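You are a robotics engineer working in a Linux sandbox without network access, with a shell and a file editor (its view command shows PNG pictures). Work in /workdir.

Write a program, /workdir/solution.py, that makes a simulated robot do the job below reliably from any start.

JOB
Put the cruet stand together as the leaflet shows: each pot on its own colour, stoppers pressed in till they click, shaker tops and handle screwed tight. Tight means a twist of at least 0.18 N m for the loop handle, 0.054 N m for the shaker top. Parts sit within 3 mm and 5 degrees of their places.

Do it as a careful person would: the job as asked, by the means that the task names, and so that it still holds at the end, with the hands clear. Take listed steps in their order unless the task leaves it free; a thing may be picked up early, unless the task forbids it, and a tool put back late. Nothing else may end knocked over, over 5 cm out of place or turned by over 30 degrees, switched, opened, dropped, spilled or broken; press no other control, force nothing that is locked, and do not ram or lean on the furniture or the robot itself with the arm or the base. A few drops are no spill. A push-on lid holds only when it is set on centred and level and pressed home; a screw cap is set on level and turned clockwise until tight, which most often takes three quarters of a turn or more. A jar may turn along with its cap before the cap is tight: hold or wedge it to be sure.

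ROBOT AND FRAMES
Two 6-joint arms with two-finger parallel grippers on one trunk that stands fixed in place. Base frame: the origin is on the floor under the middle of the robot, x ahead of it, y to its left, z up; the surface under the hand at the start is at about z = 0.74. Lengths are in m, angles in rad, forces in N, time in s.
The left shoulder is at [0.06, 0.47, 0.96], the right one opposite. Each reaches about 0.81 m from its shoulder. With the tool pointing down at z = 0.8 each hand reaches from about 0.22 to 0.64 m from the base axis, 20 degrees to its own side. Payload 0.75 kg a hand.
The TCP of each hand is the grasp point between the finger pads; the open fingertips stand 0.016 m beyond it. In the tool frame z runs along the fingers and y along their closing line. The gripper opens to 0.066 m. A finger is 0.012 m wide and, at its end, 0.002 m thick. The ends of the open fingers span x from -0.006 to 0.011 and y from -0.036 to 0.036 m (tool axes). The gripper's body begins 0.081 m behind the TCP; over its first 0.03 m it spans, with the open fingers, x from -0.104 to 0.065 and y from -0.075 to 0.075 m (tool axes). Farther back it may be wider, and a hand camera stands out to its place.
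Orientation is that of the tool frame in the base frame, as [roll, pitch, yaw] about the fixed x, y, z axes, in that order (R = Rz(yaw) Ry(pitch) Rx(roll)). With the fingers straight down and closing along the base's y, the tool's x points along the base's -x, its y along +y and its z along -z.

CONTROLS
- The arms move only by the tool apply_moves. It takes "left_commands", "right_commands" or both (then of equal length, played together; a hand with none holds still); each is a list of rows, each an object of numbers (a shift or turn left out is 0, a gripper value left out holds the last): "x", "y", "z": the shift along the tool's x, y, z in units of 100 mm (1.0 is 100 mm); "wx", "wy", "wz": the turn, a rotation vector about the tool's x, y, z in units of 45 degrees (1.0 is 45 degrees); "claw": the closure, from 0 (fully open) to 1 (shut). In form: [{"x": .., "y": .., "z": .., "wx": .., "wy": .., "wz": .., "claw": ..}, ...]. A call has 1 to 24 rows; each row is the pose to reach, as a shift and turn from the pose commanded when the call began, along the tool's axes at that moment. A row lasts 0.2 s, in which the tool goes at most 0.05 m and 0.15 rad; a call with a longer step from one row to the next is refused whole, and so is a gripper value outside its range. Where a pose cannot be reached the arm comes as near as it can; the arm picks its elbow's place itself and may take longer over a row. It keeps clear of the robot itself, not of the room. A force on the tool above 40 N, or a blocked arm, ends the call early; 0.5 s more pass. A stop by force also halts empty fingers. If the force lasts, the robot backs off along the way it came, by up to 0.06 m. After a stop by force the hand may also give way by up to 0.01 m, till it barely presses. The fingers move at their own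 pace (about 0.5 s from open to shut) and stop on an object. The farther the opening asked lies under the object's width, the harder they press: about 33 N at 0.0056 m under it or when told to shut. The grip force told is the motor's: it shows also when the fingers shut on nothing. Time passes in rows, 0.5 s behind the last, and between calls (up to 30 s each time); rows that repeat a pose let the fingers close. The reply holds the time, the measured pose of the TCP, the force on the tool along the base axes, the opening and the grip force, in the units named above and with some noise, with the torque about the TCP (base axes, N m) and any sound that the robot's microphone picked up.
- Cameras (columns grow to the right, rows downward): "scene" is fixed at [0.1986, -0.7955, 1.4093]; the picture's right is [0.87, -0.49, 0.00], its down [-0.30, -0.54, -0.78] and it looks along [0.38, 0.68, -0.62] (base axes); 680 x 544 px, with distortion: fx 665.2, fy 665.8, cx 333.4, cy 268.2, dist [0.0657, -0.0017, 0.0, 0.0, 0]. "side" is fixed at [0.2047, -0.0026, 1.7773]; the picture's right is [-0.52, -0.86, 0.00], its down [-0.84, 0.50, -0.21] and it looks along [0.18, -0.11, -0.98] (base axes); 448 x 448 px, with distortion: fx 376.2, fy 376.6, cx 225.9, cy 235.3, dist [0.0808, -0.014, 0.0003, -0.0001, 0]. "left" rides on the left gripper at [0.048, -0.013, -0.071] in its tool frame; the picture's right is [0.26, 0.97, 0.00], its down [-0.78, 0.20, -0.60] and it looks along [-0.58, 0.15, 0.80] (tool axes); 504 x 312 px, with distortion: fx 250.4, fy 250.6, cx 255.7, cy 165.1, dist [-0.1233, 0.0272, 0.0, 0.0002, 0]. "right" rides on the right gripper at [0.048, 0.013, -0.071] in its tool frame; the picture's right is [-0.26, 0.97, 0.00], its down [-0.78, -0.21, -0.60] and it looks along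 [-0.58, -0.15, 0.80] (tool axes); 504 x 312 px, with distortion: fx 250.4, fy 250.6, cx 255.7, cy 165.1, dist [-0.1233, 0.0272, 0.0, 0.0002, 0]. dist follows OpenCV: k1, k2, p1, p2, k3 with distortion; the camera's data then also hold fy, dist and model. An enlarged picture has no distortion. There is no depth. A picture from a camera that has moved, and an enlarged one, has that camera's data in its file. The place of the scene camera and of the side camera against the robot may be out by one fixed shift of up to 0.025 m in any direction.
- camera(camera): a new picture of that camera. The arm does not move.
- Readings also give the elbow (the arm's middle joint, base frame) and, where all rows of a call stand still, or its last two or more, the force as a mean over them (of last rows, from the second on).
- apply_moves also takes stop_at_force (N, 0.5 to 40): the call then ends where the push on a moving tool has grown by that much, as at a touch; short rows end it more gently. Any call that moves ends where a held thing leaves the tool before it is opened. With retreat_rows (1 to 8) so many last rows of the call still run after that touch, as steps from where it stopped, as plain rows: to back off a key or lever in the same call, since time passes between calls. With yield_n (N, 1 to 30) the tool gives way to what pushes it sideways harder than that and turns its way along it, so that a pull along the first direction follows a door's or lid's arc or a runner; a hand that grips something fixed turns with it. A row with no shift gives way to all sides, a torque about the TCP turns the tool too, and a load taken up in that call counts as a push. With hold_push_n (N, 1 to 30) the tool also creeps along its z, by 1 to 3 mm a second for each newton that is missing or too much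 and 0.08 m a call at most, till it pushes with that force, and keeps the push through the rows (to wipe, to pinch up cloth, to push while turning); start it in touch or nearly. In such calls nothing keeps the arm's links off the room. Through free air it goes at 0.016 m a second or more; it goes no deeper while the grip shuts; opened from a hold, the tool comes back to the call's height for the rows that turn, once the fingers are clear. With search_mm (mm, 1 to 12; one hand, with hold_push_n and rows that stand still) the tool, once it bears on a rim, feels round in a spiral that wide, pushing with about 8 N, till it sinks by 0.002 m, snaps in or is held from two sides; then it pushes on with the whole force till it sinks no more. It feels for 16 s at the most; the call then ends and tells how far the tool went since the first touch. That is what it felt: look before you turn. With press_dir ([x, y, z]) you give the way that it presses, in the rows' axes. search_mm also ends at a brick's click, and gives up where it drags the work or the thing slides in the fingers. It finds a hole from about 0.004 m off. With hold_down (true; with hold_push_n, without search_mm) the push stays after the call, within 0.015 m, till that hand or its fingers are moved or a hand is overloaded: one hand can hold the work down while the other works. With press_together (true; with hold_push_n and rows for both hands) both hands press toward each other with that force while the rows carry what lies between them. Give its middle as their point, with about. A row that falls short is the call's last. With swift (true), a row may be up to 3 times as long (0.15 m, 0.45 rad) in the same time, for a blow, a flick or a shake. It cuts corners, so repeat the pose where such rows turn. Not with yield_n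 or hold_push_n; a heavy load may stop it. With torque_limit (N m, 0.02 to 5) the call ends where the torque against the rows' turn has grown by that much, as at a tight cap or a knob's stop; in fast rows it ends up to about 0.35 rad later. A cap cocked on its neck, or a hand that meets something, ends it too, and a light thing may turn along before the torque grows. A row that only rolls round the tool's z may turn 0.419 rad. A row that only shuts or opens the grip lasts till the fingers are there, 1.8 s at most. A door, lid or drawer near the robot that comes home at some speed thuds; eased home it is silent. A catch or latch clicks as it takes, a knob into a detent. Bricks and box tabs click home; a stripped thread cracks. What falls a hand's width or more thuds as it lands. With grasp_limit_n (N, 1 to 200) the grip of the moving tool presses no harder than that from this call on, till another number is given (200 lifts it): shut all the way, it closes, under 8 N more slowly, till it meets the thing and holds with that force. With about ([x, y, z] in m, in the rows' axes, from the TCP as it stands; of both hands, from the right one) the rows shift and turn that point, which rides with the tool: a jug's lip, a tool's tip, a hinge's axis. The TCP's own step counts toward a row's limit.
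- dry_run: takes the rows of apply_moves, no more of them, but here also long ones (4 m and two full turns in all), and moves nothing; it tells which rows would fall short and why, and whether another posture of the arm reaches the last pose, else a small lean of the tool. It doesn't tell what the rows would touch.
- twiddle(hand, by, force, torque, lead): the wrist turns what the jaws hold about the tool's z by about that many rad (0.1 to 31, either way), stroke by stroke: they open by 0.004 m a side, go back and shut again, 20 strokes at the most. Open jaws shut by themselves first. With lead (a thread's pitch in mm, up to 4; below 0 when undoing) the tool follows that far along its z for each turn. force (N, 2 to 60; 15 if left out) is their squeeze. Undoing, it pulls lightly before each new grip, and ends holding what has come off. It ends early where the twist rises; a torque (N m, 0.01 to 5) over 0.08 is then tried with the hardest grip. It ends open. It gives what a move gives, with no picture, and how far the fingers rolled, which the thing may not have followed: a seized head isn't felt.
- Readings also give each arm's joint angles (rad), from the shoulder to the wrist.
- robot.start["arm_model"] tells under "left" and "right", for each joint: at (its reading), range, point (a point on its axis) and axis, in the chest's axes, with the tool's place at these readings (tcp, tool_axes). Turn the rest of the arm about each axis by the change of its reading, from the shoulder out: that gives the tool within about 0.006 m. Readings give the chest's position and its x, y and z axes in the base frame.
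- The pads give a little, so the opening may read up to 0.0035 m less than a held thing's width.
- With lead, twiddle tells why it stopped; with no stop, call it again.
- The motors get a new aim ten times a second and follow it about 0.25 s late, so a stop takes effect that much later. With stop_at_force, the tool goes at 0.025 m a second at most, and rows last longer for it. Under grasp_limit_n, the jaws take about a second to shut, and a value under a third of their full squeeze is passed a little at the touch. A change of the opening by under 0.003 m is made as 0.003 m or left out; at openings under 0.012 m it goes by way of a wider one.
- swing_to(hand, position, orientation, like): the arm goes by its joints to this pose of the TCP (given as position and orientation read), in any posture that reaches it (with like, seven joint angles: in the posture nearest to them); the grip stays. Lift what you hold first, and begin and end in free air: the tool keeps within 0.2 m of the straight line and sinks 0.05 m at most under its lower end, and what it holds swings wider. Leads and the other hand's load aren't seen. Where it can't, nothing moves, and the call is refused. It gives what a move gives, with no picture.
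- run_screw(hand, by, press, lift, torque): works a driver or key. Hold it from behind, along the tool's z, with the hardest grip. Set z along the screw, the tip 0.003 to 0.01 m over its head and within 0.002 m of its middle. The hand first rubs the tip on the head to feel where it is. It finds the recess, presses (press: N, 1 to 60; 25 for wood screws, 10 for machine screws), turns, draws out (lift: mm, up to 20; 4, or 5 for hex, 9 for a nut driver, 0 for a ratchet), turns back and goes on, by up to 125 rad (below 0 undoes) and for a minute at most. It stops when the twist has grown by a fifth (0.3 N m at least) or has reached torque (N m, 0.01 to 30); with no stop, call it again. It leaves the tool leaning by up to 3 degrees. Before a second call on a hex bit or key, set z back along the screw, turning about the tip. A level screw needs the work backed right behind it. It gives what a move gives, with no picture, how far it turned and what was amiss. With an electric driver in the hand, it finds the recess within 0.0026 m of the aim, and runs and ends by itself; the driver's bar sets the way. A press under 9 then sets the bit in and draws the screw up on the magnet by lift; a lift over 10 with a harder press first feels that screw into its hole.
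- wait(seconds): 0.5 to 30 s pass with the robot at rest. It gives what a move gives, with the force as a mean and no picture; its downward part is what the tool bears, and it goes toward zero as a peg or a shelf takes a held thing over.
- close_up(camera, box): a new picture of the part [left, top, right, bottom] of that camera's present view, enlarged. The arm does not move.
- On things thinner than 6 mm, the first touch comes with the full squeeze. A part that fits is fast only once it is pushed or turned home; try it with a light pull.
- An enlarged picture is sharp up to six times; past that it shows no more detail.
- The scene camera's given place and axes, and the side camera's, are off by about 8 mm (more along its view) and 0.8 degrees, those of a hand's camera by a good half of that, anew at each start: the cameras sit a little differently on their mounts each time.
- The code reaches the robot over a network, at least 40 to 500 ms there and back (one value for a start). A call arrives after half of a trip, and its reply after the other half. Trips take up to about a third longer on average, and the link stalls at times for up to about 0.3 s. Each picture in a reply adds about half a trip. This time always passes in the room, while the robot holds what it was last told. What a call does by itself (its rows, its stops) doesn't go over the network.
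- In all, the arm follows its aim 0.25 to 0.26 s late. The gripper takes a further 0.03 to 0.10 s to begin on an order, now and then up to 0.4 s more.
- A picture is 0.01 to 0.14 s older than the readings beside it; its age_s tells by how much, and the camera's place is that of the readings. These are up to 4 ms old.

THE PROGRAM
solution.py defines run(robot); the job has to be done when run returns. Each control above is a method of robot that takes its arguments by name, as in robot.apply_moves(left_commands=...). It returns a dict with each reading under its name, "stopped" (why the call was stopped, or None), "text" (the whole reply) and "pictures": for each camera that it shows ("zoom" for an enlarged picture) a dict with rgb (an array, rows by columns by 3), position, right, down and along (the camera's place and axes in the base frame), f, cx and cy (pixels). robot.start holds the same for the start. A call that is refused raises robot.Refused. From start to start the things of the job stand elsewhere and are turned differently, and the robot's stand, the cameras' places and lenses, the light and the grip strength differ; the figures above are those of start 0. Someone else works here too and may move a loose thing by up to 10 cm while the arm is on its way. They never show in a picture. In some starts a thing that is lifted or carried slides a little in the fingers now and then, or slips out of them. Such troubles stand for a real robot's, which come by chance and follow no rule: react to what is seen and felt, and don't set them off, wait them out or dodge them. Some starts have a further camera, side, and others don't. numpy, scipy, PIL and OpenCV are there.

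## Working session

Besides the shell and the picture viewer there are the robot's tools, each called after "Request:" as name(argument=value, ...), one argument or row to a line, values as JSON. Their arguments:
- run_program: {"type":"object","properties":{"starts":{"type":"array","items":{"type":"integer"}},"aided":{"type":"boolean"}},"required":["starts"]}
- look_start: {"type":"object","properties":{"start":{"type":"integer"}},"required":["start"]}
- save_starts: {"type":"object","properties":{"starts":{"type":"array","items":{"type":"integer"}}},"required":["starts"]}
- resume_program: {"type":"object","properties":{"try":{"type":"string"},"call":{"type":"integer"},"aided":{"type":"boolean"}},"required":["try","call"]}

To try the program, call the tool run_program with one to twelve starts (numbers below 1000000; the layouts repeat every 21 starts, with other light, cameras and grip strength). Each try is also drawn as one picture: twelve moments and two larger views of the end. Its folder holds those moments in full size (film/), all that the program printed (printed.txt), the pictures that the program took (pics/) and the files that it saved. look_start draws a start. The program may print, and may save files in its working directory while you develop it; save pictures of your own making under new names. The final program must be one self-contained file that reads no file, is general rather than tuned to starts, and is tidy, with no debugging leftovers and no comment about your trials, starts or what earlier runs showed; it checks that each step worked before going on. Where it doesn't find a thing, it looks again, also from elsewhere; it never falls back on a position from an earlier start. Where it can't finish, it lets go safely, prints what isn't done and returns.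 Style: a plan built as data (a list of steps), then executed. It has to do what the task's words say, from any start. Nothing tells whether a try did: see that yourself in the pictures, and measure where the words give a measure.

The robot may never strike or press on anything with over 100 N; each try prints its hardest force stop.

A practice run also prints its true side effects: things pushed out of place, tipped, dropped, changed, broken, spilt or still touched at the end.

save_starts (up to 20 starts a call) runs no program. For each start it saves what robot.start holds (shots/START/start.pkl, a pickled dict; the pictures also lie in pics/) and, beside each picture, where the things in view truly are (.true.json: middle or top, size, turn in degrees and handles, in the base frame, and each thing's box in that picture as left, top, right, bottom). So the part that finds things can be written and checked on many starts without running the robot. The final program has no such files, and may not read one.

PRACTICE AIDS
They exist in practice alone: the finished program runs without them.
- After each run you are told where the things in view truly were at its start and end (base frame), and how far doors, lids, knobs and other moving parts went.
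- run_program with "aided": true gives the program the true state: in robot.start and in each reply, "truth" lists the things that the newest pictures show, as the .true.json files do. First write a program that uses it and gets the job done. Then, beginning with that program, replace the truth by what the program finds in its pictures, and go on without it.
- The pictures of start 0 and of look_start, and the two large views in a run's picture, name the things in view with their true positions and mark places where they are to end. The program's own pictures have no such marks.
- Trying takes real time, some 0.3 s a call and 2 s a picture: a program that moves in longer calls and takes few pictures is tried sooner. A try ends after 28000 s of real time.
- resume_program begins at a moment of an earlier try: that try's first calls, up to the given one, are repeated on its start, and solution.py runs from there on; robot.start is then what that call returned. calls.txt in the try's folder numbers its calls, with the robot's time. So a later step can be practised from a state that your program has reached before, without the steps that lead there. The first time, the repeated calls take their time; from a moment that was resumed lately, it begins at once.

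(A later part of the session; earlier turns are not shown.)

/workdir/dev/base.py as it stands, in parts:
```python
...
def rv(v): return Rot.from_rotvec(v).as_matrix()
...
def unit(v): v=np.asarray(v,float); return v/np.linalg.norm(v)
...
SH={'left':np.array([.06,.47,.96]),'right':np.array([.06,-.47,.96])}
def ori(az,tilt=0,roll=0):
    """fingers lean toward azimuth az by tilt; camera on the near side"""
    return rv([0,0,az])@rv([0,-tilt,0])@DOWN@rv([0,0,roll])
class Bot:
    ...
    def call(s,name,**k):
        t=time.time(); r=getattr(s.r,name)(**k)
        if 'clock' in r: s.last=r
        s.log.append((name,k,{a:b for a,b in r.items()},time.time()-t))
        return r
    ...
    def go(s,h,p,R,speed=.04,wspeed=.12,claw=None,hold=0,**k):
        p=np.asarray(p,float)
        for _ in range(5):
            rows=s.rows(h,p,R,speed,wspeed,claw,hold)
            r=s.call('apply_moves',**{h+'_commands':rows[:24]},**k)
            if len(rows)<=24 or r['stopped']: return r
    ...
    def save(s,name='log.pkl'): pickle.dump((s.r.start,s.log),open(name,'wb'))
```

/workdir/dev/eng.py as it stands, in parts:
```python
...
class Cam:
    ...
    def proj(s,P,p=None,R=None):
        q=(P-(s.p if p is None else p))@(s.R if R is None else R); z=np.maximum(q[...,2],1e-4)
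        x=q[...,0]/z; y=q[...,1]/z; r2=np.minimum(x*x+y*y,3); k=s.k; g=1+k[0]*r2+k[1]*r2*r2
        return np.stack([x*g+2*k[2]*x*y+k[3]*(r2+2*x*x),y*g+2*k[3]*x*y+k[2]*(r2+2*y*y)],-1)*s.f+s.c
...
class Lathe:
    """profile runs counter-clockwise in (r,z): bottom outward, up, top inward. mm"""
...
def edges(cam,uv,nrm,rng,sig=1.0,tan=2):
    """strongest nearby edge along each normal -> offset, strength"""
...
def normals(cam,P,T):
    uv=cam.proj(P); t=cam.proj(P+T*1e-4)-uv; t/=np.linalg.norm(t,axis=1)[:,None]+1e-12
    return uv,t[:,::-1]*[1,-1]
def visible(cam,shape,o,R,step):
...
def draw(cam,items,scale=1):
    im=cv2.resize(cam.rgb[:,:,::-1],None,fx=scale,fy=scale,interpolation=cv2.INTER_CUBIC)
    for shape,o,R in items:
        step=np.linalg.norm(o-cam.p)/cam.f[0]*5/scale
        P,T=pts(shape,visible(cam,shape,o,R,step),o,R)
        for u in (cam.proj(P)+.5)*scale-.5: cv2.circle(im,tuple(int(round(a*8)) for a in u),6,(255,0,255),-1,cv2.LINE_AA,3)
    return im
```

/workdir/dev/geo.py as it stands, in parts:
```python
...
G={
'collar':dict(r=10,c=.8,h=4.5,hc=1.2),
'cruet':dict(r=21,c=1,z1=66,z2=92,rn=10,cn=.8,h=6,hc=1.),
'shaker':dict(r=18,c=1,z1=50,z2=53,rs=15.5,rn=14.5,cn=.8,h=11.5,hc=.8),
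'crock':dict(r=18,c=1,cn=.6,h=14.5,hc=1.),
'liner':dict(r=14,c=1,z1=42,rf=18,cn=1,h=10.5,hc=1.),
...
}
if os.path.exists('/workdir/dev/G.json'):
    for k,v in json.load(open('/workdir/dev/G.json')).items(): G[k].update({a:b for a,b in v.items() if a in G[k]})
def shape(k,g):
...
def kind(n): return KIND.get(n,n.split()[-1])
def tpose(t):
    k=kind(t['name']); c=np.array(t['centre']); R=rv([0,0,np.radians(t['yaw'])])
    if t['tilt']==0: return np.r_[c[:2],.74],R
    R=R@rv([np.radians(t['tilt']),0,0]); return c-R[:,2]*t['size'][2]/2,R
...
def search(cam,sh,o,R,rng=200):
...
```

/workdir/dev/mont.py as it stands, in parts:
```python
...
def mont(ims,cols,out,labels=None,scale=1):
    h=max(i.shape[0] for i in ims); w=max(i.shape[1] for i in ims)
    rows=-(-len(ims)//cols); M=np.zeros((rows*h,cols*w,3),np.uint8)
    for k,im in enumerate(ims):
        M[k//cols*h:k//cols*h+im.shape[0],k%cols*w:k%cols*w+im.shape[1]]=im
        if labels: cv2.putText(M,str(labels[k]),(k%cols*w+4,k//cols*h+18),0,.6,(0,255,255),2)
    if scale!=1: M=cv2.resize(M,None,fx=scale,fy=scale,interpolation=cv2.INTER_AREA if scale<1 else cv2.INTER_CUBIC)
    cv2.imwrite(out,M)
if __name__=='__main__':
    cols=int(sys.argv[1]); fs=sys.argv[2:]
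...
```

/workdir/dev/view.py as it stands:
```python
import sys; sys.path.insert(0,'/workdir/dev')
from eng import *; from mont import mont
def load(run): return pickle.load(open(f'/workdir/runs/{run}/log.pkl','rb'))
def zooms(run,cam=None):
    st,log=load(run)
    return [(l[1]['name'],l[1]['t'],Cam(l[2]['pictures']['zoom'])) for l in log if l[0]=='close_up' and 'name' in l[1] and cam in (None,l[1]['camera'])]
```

View /workdir/tmp/m.png

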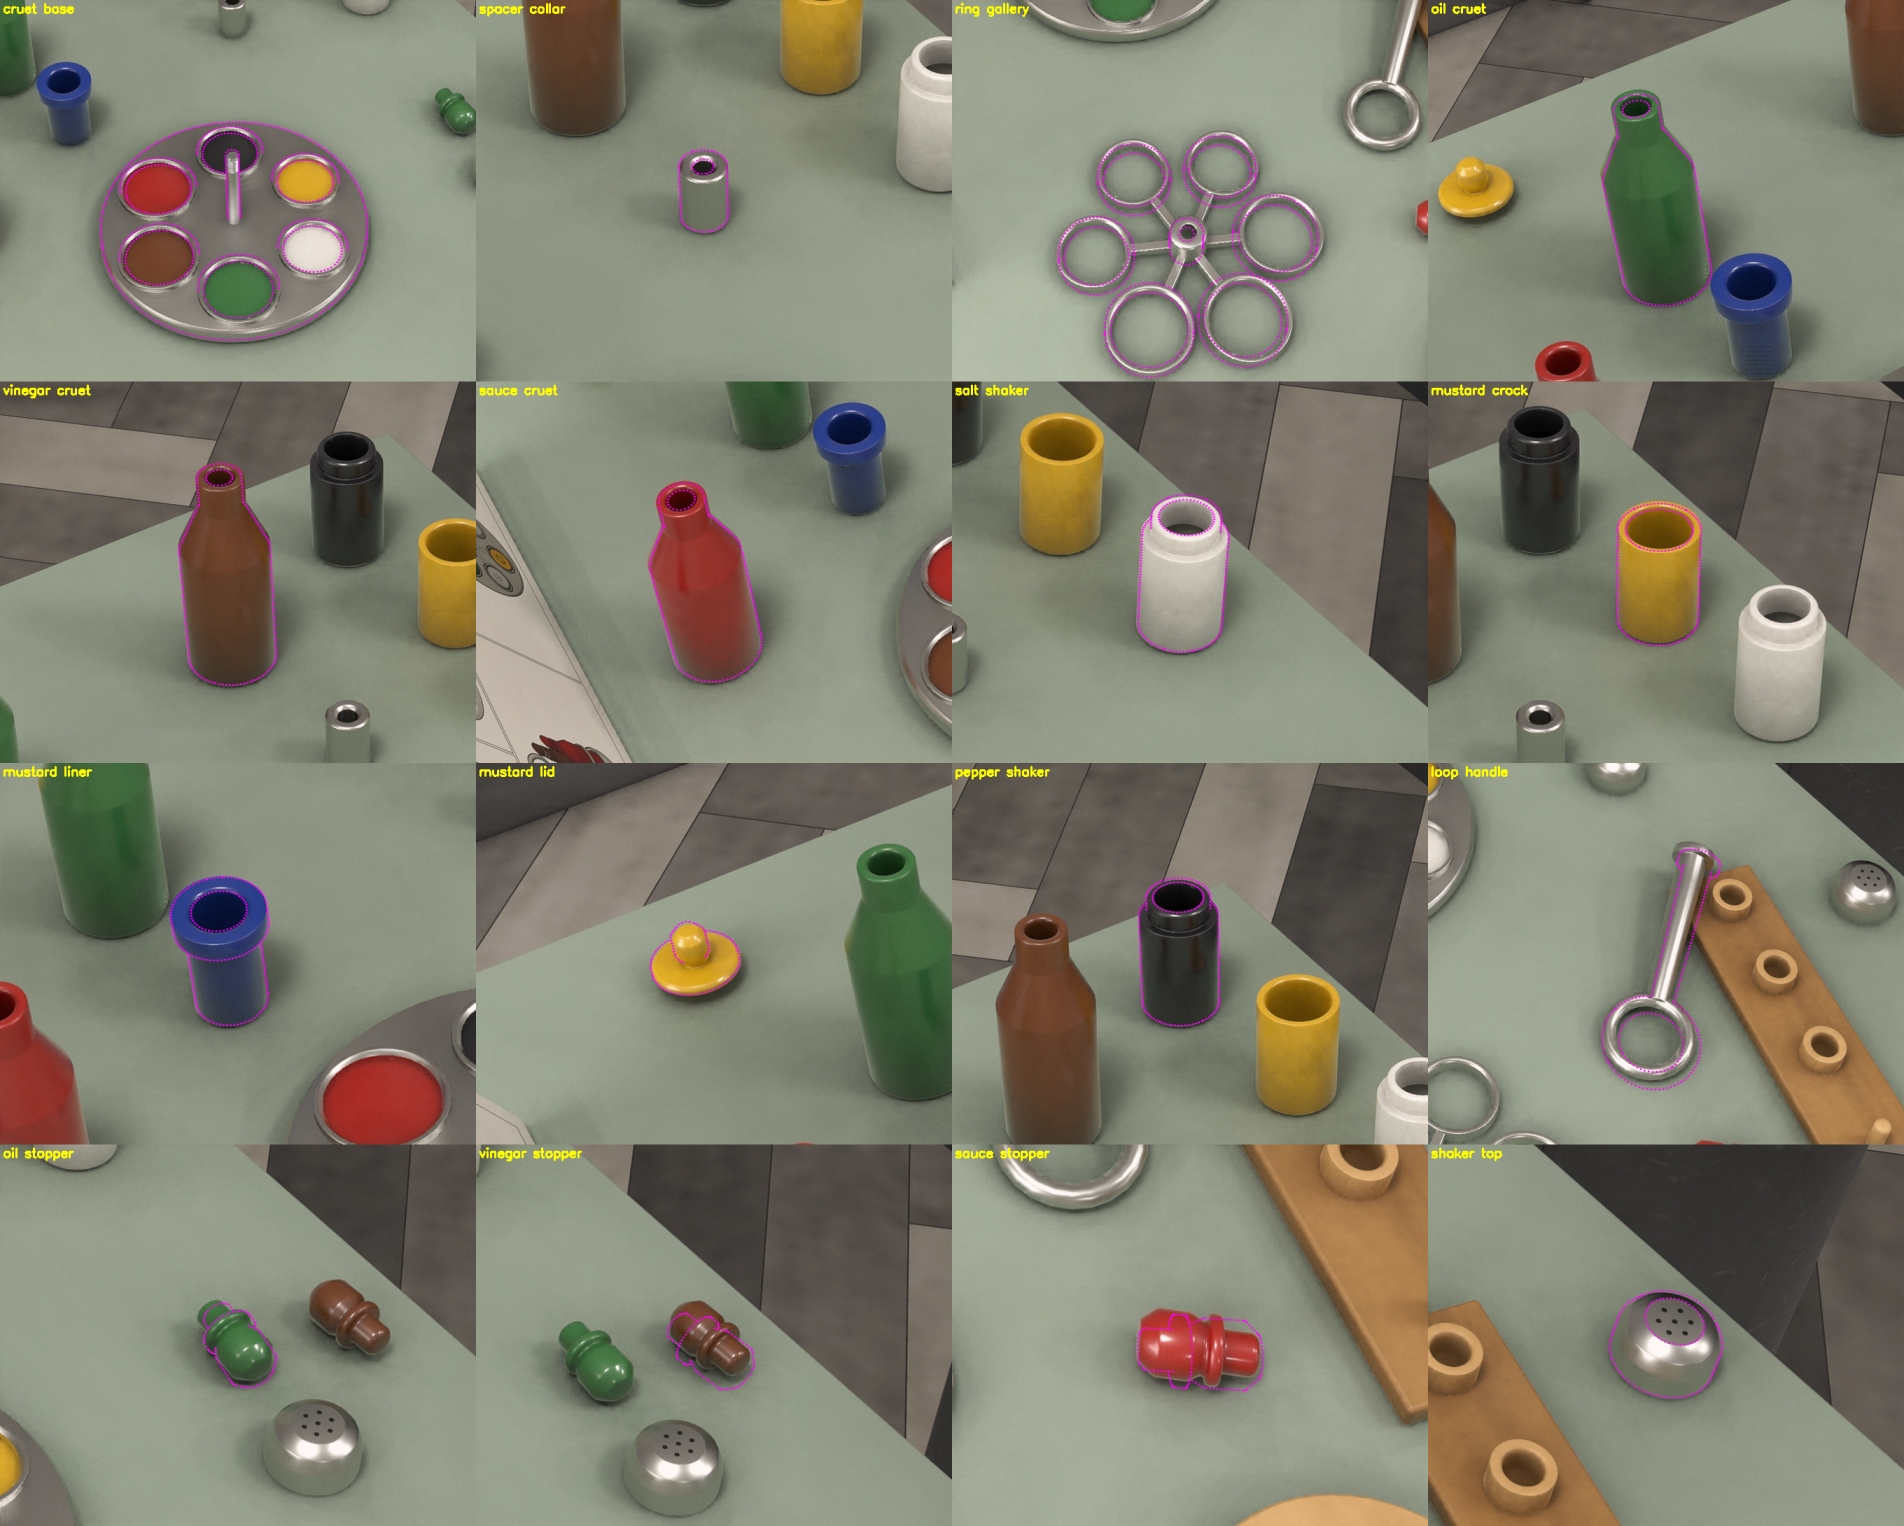

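```bash
cd /workdir; cat > dev/fitgeo.py <<'EOF'
from geo import *
from scipy.sparse import lil_matrix
items=[];cams=[]
for run in ('005_start7','005_start3','005_start2','005_start20'):
  for cn in ('scene','side'):
    its=[]
    for n,t,c in zooms(run,cn):
        k=kind(n)
        if t['tilt']!=0: continue
        if (c.img.max(2)<70).mean()>.25: continue
        sh=shape(k,G[k]); o,R=tpose(t)
        try: d,s=search(c,sh,o,R)
        except Exception: continue
        if s>2.0: its.append(dict(k=k,c=c,o=o,R=R,d=d,ci=len(cams),n=n))
    if len(its)<7: continue
    def f(x): 
        return np.concatenate([(i['c'].proj(i['o'],i['c'].p+x[:3],rv(x[3:])@i['c'].R)-i['c'].proj(i['o'])-i['d'])/i['c'].f[0]*1000 for i in its]+[x[:3]*20])
    r=least_squares(f,np.zeros(6),loss='cauchy',f_scale=1.); e=np.linalg.norm(r.fun[:-3].reshape(-1,2),axis=1)
    print(run,cn,len(its),r.x.round(3),e.round(1))
    items+=[i for i,a in zip(its,e) if a<2.5]; cams.append(r.x)
keys=[(k,a) for k in G for a in G[k] if k not in('stopper','handle')]
nc=len(cams); x=np.r_[np.concatenate(cams),np.zeros(3*len(items)),[G[k][a]/1000 for k,a in keys]]
x0=x.copy(); g0=6*nc+3*len(items)
def geom(x,k): return {a:x[g0+j]*1000 for j,(kk,a) in enumerate(keys) if kk==k}
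def place(x,j):
    it=items[j]; cx=x[6*it['ci']:6*it['ci']+6]; d=x[6*nc+3*j:6*nc+3*j+3]; c=it['c']
    # express as object pose seen by the unmodified camera
    Q=rv(cx[3:]).T; o=c.p+Q@(it['o']+[d[0],d[1],0]-c.p-cx[:3]); return o,Q@rv([0,0,d[2]])@it['R']
for rng in (8,6,4,4,3,3):
    H=np.zeros((len(x),len(x))); b=np.zeros(len(x)); rms=[]
    for j,it in enumerate(items):
        c=it['c']; k=it['k']; sh=shape(k,geom(x,k)); o,R=place(x,j)
        SS=visible(c,sh,o,R,np.linalg.norm(o-c.p)/c.f[0]*4); P,T=pts(sh,SS,o,R); uv,n=normals(c,P,T)
        off,st=edges(c,uv,n,rng); w=np.minimum(st/6,1)**2/(1+(off/(rng/5))**2)**2/.5**2*.1; rms.append(np.median(abs(off)))
        idx=list(range(6*it['ci'],6*it['ci']+6))+list(range(6*nc+3*j,6*nc+3*j+3))+[g0+i for i,(kk,a) in enumerate(keys) if kk==k]
        J=[]
        for i in idx:
            y=x.copy(); y[i]+=1e-5; P2,_=pts(shape(k,geom(y,k)) if i>=g0 else sh,SS,*place(y,j)); J.append(((c.proj(P2)-uv)*n).sum(1)/1e-5)
        J=np.array(J).T; H[np.ix_(idx,idx)]+=J.T@(J*w[:,None]); b[idx]+=J.T@(w*off)
    sig=np.r_[[.03]*(6*nc),[.0003,.0003,.006]*len(items),[.0015]*len(keys)]
    x=x+np.linalg.solve(H+np.diag(1/sig**2),b-(x-x0)/sig**2); print(rng,np.median(rms))
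sd=np.sqrt(np.diag(np.linalg.inv(H+np.diag(1/sig**2))))*1000
for k in G:
    if k in('stopper','handle'): continue
    G[k]=geom(x,k); print(k,' '.join(f'{a}={x[g0+j]*1000:.2f}({sd[g0+j]:.2f})' for j,(kk,a) in enumerate(keys) if kk==k))
json.dump(G,open('/workdir/dev/G.json','w'))
pickle.dump([(it['n'],it['k'],it['c'],*place(x,j),it['ci']) for j,it in enumerate(items)],open('/workdir/tmp/items.pkl','wb'))
pickle.dump(x[:6*nc].reshape(-1,6),open('/workdir/tmp/cams.pkl','wb'))
EOF
cd dev; time python3 fitgeo.py; python3 - <<'EOF'
from geo import *
I=pickle.load(open('/workdir/tmp/items.pkl','rb'))
ims=[]
for n,k,c,o,R,ci in I:
    if ci==0 and n in('cruet base','ring gallery','mustard lid','shaker top','salt shaker','spacer collar'):
        im=draw(c,[(shape(k,G[k]),o,R)],2); u=(c.proj(o+[0,0,.015])*2).astype(int); u=np.clip(u,330,[1360-330,1090-330]); ims.append(im[u[1]-330:u[1]+330,u[0]-330:u[0]+330])
mont(ims,3,'/workdir/tmp/m.png')
EOF
```

```text
005_start7 scene 12 [-0.003 -0.006 -0.009  0.001  0.004 -0.004] [1.8 0.2 1.2 1.1 0.4 0.9 0.2 1.3 0.2 1.  0.1 0.4]
005_start7 side 12 [ 0.021 -0.01  -0.014 -0.002  0.004 -0.007] [1.  1.  1.7 0.3 0.2 0.2 0.5 0.6 0.2 0.9 0.3 0.9]
005_start3 side 12 [-0.018 -0.014 -0.006 -0.006 -0.013 -0.007] [1.2 6.2 3.1 0.2 4.1 0.7 2.3 0.9 0.6 0.9 2.3 0.6]
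005_start2 scene 8 [-0.014 -0.016 -0.004 -0.002 -0.004  0.011] [83.7  0.3  0.5  0.2  0.6  8.8  1.1  0. ]
005_start2 side 12 [-0.017 -0.028 -0.013  0.007 -0.016  0.01 ] [1.3 1.8 1.9 0.9 0.1 0.7 2.9 0.6 0.5 0.8 0.3 0.2]
005_start20 side 12 [ 0.002 -0.    -0.02   0.014 -0.009 -0.   ] [ 1.  11.9  1.1  0.5  2.1  0.7  1.   0.   0.8  0.7  0.5  1.6]
8 1.8301251605153084
6 1.2015365287661552
4 0.8954589292407036
4 0.7516723647713661
3 0.6168023310601711
3 0.5822862349450588
collar r=9.91(0.06) c=0.52(0.28) h=4.55(0.12) hc=2.05(0.30)
cruet r=20.88(0.03) c=1.15(0.24) z1=66.55(0.35) z2=92.52(0.45) rn=10.33(0.07) cn=1.15(0.26) h=6.75(0.06) hc=1.58(0.24)
shaker r=17.90(0.03) c=1.15(0.24) z1=50.86(0.28) z2=53.00(1.50) rs=15.50(1.50) rn=14.00(0.07) cn=0.16(0.30) h=11.04(0.04) hc=0.99(0.23)
crock r=17.92(0.03) c=1.45(0.24) cn=0.77(0.24) h=14.59(0.03) hc=1.21(0.23)
liner r=13.98(0.04) c=1.16(0.30) z1=41.51(0.30) rf=17.75(0.06) cn=0.72(0.28) h=10.90(0.04) hc=1.53(0.27)
lid rs=10.00(1.50) z1=6.29(0.33) r=17.92(0.05) z2=8.47(0.35) z3=10.80(1.35) rk0=5.41(0.74) z4=13.83(0.54) rk=6.92(0.08) z5=22.69(0.41) rt=3.12(0.39)
top r=17.88(0.04) z1=10.52(0.32) r2=15.26(0.21) z2=16.65(0.27) r3=9.97(0.05)
base h=10.11(0.76) c=2.85(0.76) D=56.26(0.04) rb=22.23(0.04) rs=19.21(0.05) w=1.66(0.08) hr=3.36(0.76) rp=3.83(0.07) zf=1.30(0.76)
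gallery D=54.26(0.05) rb=22.80(0.07) rs=19.76(0.07) w=2.29(0.11) h=7.45(0.31) rh=10.23(0.12) hh=4.78(0.29) hc=0.39(0.81)
real	0m25.457s
user	0m23.089s
sys	0m2.196s
```

View /workdir/tmp/m.png

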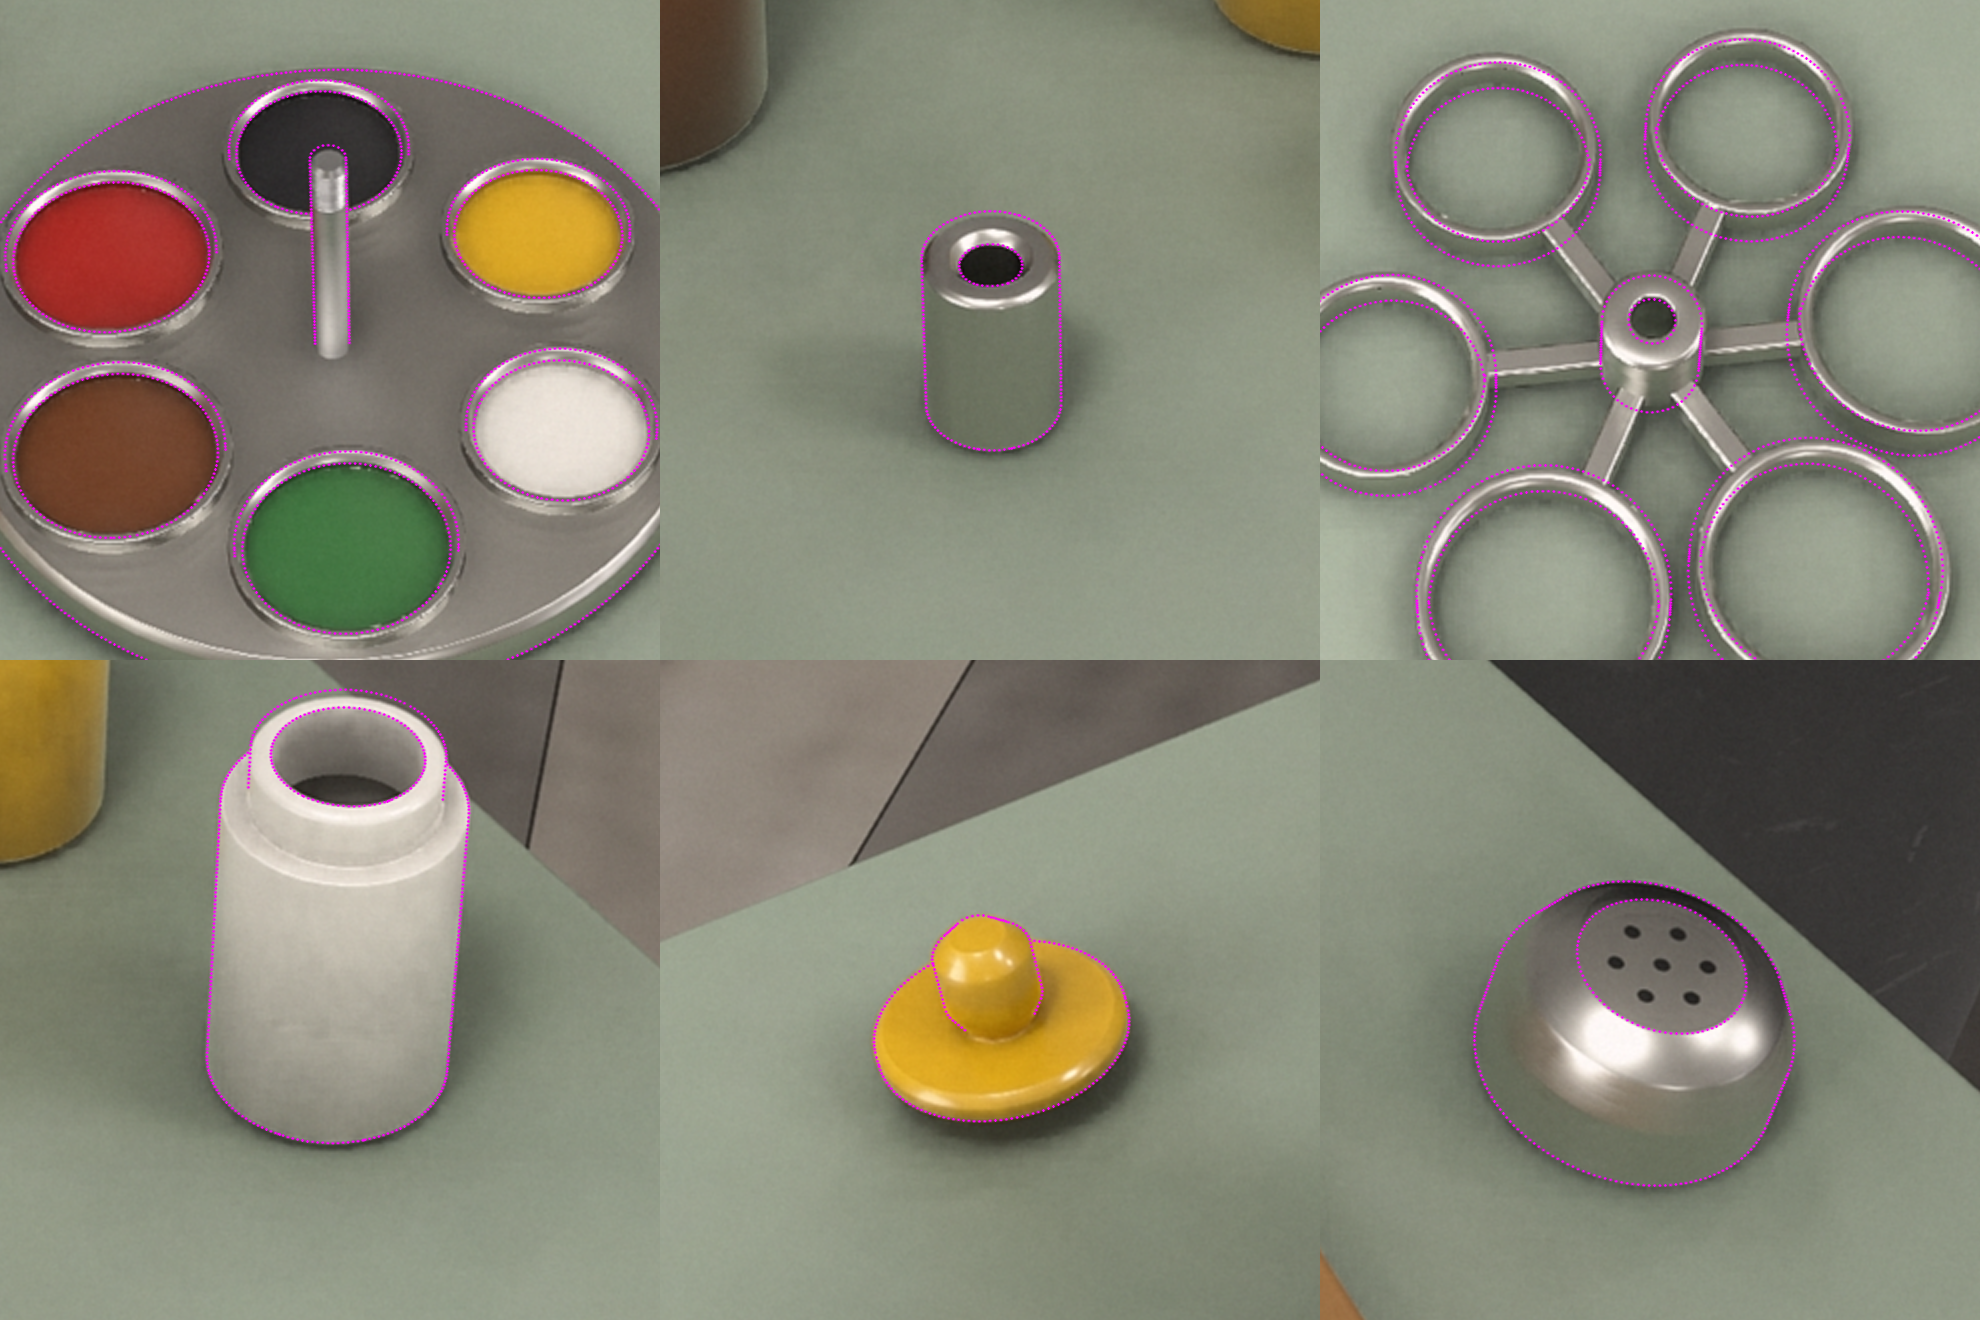

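```bash
cd /workdir/dev; python3 - <<'EOF'
import json
G=json.load(open('G.json')); G['gallery'].update(D=56,rb=22.3,rs=19.3,w=2.6,h=7); G['base'].update(D=56,h=9,c=1.5,hr=4,w=2.8,zf=1.5,rp=4); json.dump(G,open('G.json','w'))
EOF
cat > handcal.py <<'EOF'
from geo import *
def bshape(g):
    g=type('g',(),g)
    o=[Lathe([(0,0),(86,0),(86,g.h-g.c),(86-g.c,g.h),(0,g.h)]),Lathe([(g.rp,g.h),(g.rp,72.6),(g.rp-1,73.6),(0,73.6)])]
    for i in range(6):
        r=g.rb if i in (5,0,1) else g.rs; a=np.pi/2+i*np.pi/3
        o.append(Lathe([(r+1.5,g.h+g.hr),(r,g.h+g.zf),(0,g.h+g.zf)],at=(g.D*np.cos(a),g.D*np.sin(a),0),marks=(1,)))
    return o
def fit6(c,sh,o,R,mask,rngs=(6,5,4,3,2,2,2)):
    for rng in rngs:
        SS=visible(c,sh,o,R,np.linalg.norm(o-c.p)/c.f[0]*2); P,T=pts(sh,SS,o,R); uv,n=normals(c,P,T)
        off,st=edges(c,uv,n,rng); ok=~mask[uv[:,1].astype(int),uv[:,0].astype(int)]
        J=np.array([((c.proj(P+(np.eye(3)[i] if i<3 else np.cross(np.eye(3)[i-3],P-o))*1e-5)-uv)*n).sum(1)/1e-5 for i in range(6)]).T
        d=np.zeros(6)
        for _ in range(4):
            w=ok*np.minimum(st/8,1)**2/(1+((off-J@d)/(rng/4))**2)**2
            H=J.T@(J*w[:,None]); d=np.linalg.solve(H+np.diag([1e3]*3+[1e2]*3),J.T@(w*off))
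        o=o+d[:3]; R=rv(d[3:])@R
    return o,R,np.median(abs(off[ok])),H,ok.mean()
if __name__=='__main__':
  out={}
  for run in sys.argv[1:]:
    st,log=load(run); t=[t for t in st['truth'] if t['name']=='cruet base'][0]; o0,R0=tpose(t); sh=bshape(G['base']); ims=[]
    for h in ('right','left'):
        L=[(Cam(l[2]['pictures'][h]),log[i-1][2]) for i,l in enumerate(log) if l[0]=='camera' and l[1]['camera']==h]
        med=np.percentile([c.img.mean(2) for c,_ in L],75,axis=0); mask=cv2.dilate((med<95).astype(np.uint8),np.ones((9,9)))>0
        res=[]
        for c,rd in L:
            try:
                best=None
                for a in (-.07,0,.07):
                    Ra=rv(unit(o0-c.p)*a)@R0; d,s=search(c,sh,o0,Ra,45)
                    if best is None or s>best[0]: best=(s,d,Ra)
                s,d,Ra=best; r1=unit(c.ray(c.proj(o0)+d)); r0=unit(o0-c.p); Q=rv(np.cross(r0,r1))
                o,R,m,H,v=fit6(c,sh,c.p+Q@(o0-c.p),Q@Ra,mask)
            except Exception as e: continue
            Rc=R0@R.T@c.R; pc=o0+R0@R.T@(c.p-o)
            if run.endswith('t2') and h=='right': ims.append(draw(c,[(sh,o,R)],2)[:420,250:800])
            print(h[0],'%.2f %.2f'%(m,v),((pc-c.p)*1000).round(1),np.degrees(lg(Rc@c.R.T)).round(1),np.degrees(lg(c.R.T@Rc)).round(1)) if run.endswith('t2') else 0
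            res.append(dict(c=c,rd=rd,o=o,R=R,H=H,m=m,v=v,pc=pc,Rc=Rc,o0=o0,R0=R0,mask=mask))
        out[run,h]=res
    if ims: mont(ims[:9],3,'/workdir/tmp/m.png')
  pickle.dump(out,open('/workdir/tmp/hc.pkl','wb'))
EOF
python3 handcal.py 004_start2 004_start5 004_start23
```

```text
r 0.58 1.00 [-2.4 -6.4  4.2] [0.8 0.  2.9] [-0.1  2.5 -1.7]
r 0.63 1.00 [-1.2  2.6 15.3] [-0.9  2.1  2.8] [ 2.3  1.6 -2.3]
r 0.59 1.00 [ 2.1  6.7 14.2] [0.  1.2 1.4] [ 1.4  0.7 -0.9]
r 0.63 1.00 [ 8.1  5.4 14.2] [-0.1  2.6  1. ] [ 2.6  0.4 -0.9]
r 0.70 1.00 [-0.7  0.8  3. ] [-1.9 -1.2  2.6] [ 1.4  0.9 -3.1]
r 0.82 0.97 [-0.5  0.2 -1.4] [ 0.2 -0.3  1.7] [-0.2  1.2 -1.2]
r 0.70 1.00 [2.2 1.1 4.1] [-2.  -1.3  2.4] [ 2.   0.9 -2.5]
r 0.61 1.00 [4.1 3.8 9.1] [-2.6 -0.2  2.8] [ 2.2  1.8 -2.5]
r 0.51 1.00 [-3.  -9.   2.3] [-0.2 -1.8  3. ] [ 0.3  1.  -3.4]
r 0.52 1.00 [-6.   1.6  9.8] [-0.4  0.3  2.7] [ 0.3  1.8 -2.1]
r 0.61 0.96 [-4.6 -3.1  2.7] [-1.2 -0.4  2.4] [ 0.3  1.3 -2.4]
r 0.50 1.00 [-4.9 -8.8 -0.4] [-0.3 -1.6  2.7] [-0.3  1.  -2.9]
r 0.43 1.00 [ 2.1 -4.3  5.2] [-0.9 -0.1  3.2] [ 0.8  1.7 -2.8]
r 0.66 1.00 [-4.2 -7.1  8.9] [-1.6  2.1  4.5] [ 2.3  3.6 -2.9]
r 0.76 1.00 [ 0.6 -0.  12.6] [-0.2  1.5  2.5] [ 1.5  2.1 -1.5]
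r 0.70 1.00 [  1.3   4.5 -10.8] [-0.3 -2.4  3.1] [ 0.3  2.  -3.3]
r 0.57 1.00 [-6.9  1.9 10.5] [-1.4  0.6  3.4] [ 0.6  1.5 -3.3]
r 0.68 1.00 [ 6.5 -6.5  3.7] [-1.5 -0.1  4.8] [ 0.7  3.8 -3.2]
r 0.49 1.00 [-7.4  5.9 13.6] [-1.9  0.6  3.2] [ 0.6  1.1 -3.6]
r 0.53 1.00 [-7.7  2.9 10.9] [-1.3  0.5  3.6] [ 0.4  1.7 -3.5]
r 0.56 1.00 [-3.1 -7.6  1.1] [-1.  -1.4  2.4] [ 0.2  1.3 -2.7]
r 0.58 1.00 [2.4 5.1 1.4] [-1.6  0.6  2.4] [ 0.8  1.  -2.6]
l 0.45 1.00 [-2.3  7.7  3.1] [0.1 3.4 0.7] [ 1.5 -0.1 -3.2]
l 0.48 1.00 [14.   7.5  8.7] [ 1.9  4.5 -0.3] [ 3.2 -2.5 -2.8]
l 0.35 0.92 [0.7 2.3 4.3] [2.1 2.8 1.5] [ 2.8 -0.4 -2.6]
l 0.57 1.00 [ 4.7 10.4  8. ] [2.5 1.9 1.8] [1.8 2.8 1.3]
l 0.46 1.00 [11.3  6.8  8.8] [2.3 4.1 0.4] [ 4.6  0.7 -1. ]
l 0.43 1.00 [ 1.2  7.1 -2.8] [0.9 3.1 1.4] [ 2.6  0.9 -2.2]
l 0.50 1.00 [ 2.5 -5.  10.2] [1.  4.  0.5] [ 2.3  0.5 -3.4]
l 0.43 1.00 [-1.5  5.3  3.4] [-1.3  3.3  0.6] [ 0.6  0.  -3.5]
l 0.54 0.95 [ 6.9 -0.9  2.6] [2.2 2.9 3.2] [1.8 4.3 1. ]
l 0.49 1.00 [2.4 5.5 1. ] [1.4 3.5 1. ] [ 3.4  0.9 -1.8]
l 0.47 1.00 [3.9 0.4 2.5] [-1.4  3.4  0.4] [-0.7 -0.2 -3.6]
l 0.56 1.00 [-4.3 10.3 -1.9] [0.5 3.4 2. ] [ 2.5  1.3 -2.8]
l 0.52 1.00 [0.8 4.1 1.8] [0.3 3.6 0.4] [ 1.5 -0.3 -3.2]
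l 0.50 0.99 [ 6.3  7.8 -2.2] [1.  1.2 2.9] [1.1 3.1 0.2]
l 0.41 1.00 [-2.5  7.9 -3.7] [-0.1  3.   1.5] [ 0.7 -0.2 -3.2]
l 0.59 0.94 [-1.8 14.3  1. ] [-0.   2.5  0.6] [ 1.5 -0.5 -2. ]
l 0.54 1.00 [12.6  0.3  3. ] [1.9 4.4 0.8] [ 4.3  1.7 -1.5]
l 0.47 1.00 [4.4 5.2 5.8] [0.6 4.1 0.3] [ 2.4 -0.7 -3.3]
l 0.40 1.00 [-2.7  0.9  7. ] [0.5 3.8 1.5] [ 1.1  0.1 -3.9]
l 0.50 0.95 [-3.2  5.4  4.6] [1.8 3.2 2.3] [ 3.2  1.1 -2.6]
l 0.57 1.00 [ 6.   5.3 -5.8] [1.  1.7 2.7] [ 0.9  3.2 -0.2]
l 0.53 1.00 [-2.5 16.  -3.6] [-2.2  3.3  0.5] [-1.1 -0.7 -3.8]
```

View /workdir/tmp/m.png

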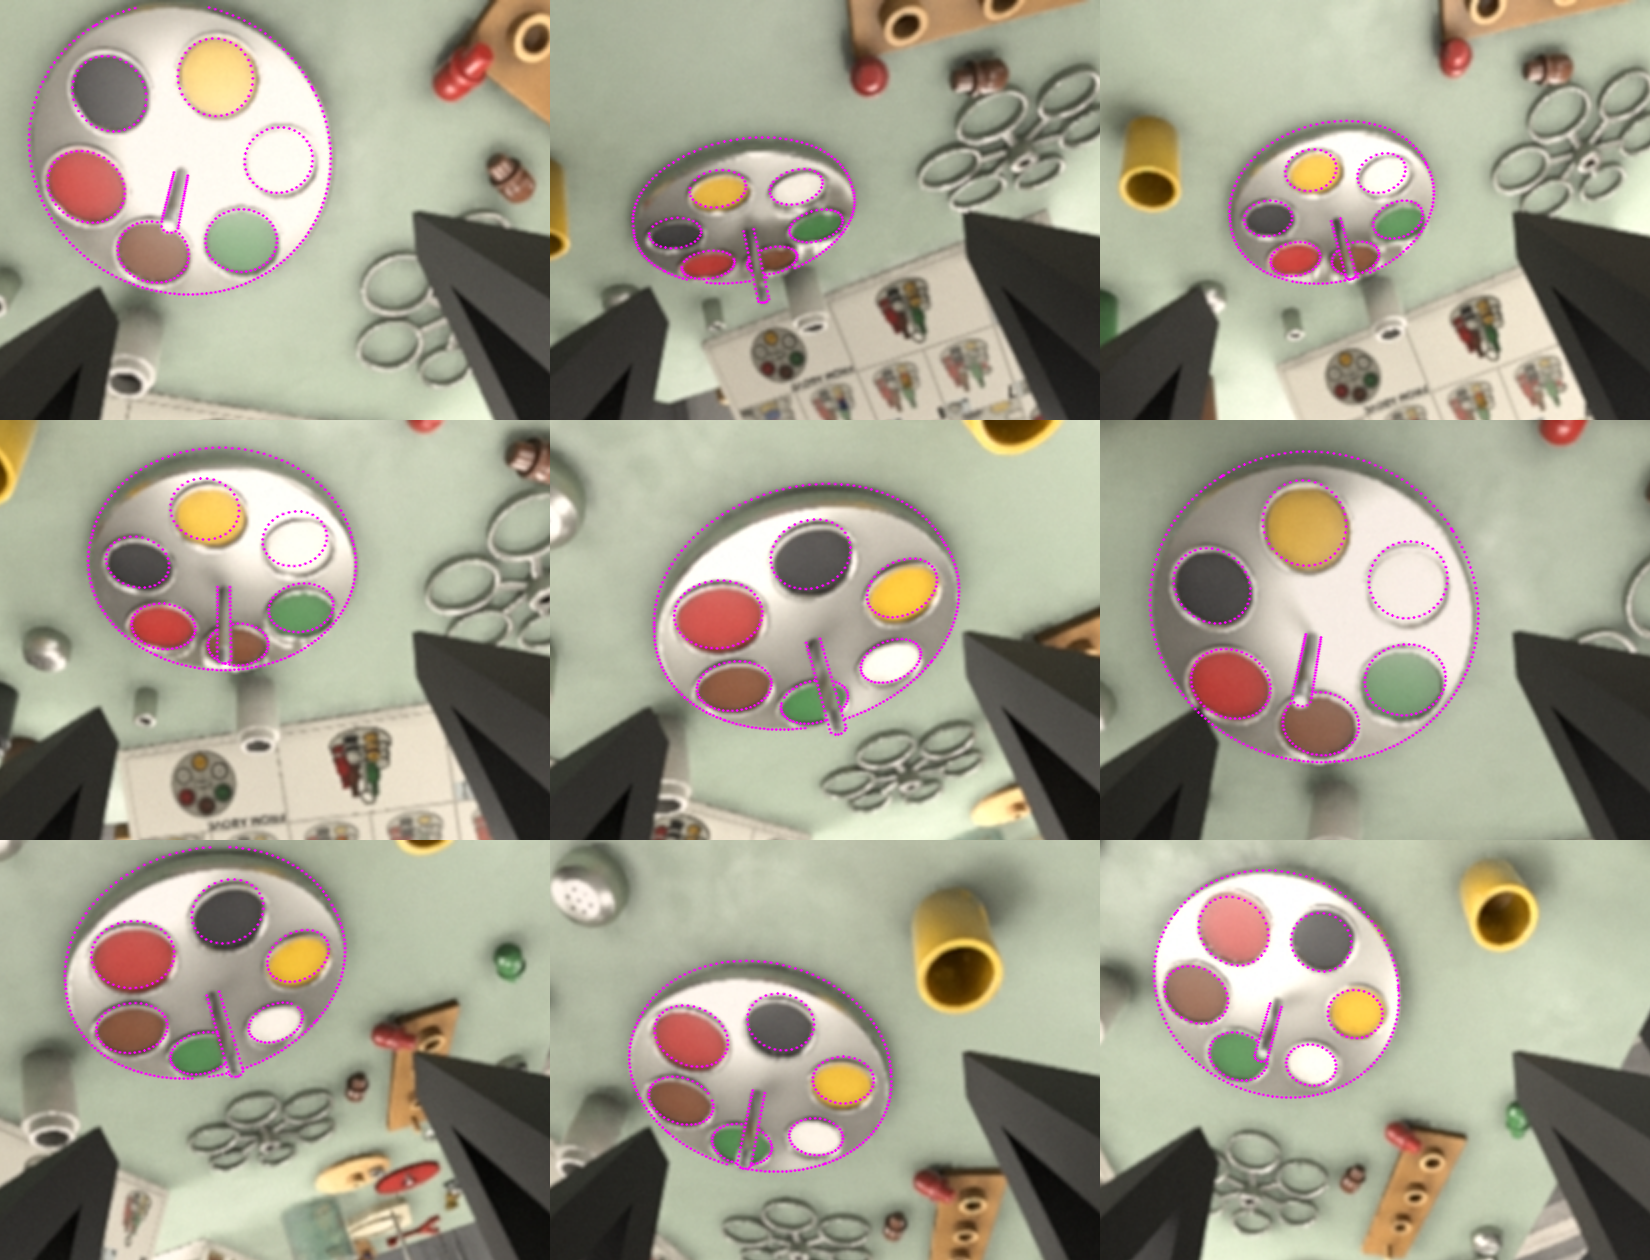

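```bash
cd /workdir; cat > solution.py <<'EOF'
import sys; sys.path.insert(0,'/workdir/dev')
from eng import *
def run(robot):
    b=Bot(robot); np.set_printoptions(precision=2,suppress=True)
    T={t['name']:t for t in robot.start['truth']}
    B=np.array(T['cruet base']['centre']); B[2]=.75
    rng=np.random.default_rng(2)
    CP={'left':np.array([.048,-.013,-.071]),'right':np.array([.048,.013,-.071])}
    AL={'left':unit([-.58,.15,.8]),'right':unit([-.58,-.15,.8])}
    for h,o in (('right','left'),('left','right')):
        b.go(o,SH[o]+[.3,0,.1],ori(0))
        prev=None
        for i in range(40):
            if i%4==3:
                p,R=prev; b.go(h,p+rng.uniform(-.025,.025,3)*[1,1,.4],rv(rng.uniform(-.15,.15,3))@R)
            else:
              for _ in range(2000):
                az0=np.arctan2(*(B-SH[h])[[1,0]])
                R=ori(az0+rng.uniform(-1.4,1.4),rng.uniform(-.5,.7),rng.uniform(-.6,.6))
                dist=rng.uniform(.2,.38)
                aim=B+np.r_[rng.uniform(-.03,.03,2),0]
                p=aim-R@unit(AL[h]+[.33,0,.2])*dist-R@CP[h]
                w=p-.2*R[:,2]-SH[h]
                if .3<np.linalg.norm(w)<.59 and p[2]>.885 and p[0]<.6: break
            prev=p,R
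            r=b.go(h,p,R); r=b.go(h,p,R,hold=2)
            c=Cam(b.call('camera',camera=h)['pictures'][h])
            a=np.arange(12)*np.pi/6; uv=c.proj(np.r_[B+.086*np.stack([np.cos(a),np.sin(a),0*a],1),[B+[0,0,.065]]])
            lo=np.maximum(uv.min(0)-20,0); hi=np.minimum(uv.max(0)+20,[504,312])
            try: b.call('close_up',camera=h,box=[int(v) for v in np.r_[lo,hi]])
            except robot.Refused: pass
    b.save()
EOF
```

```text
(no output)
```

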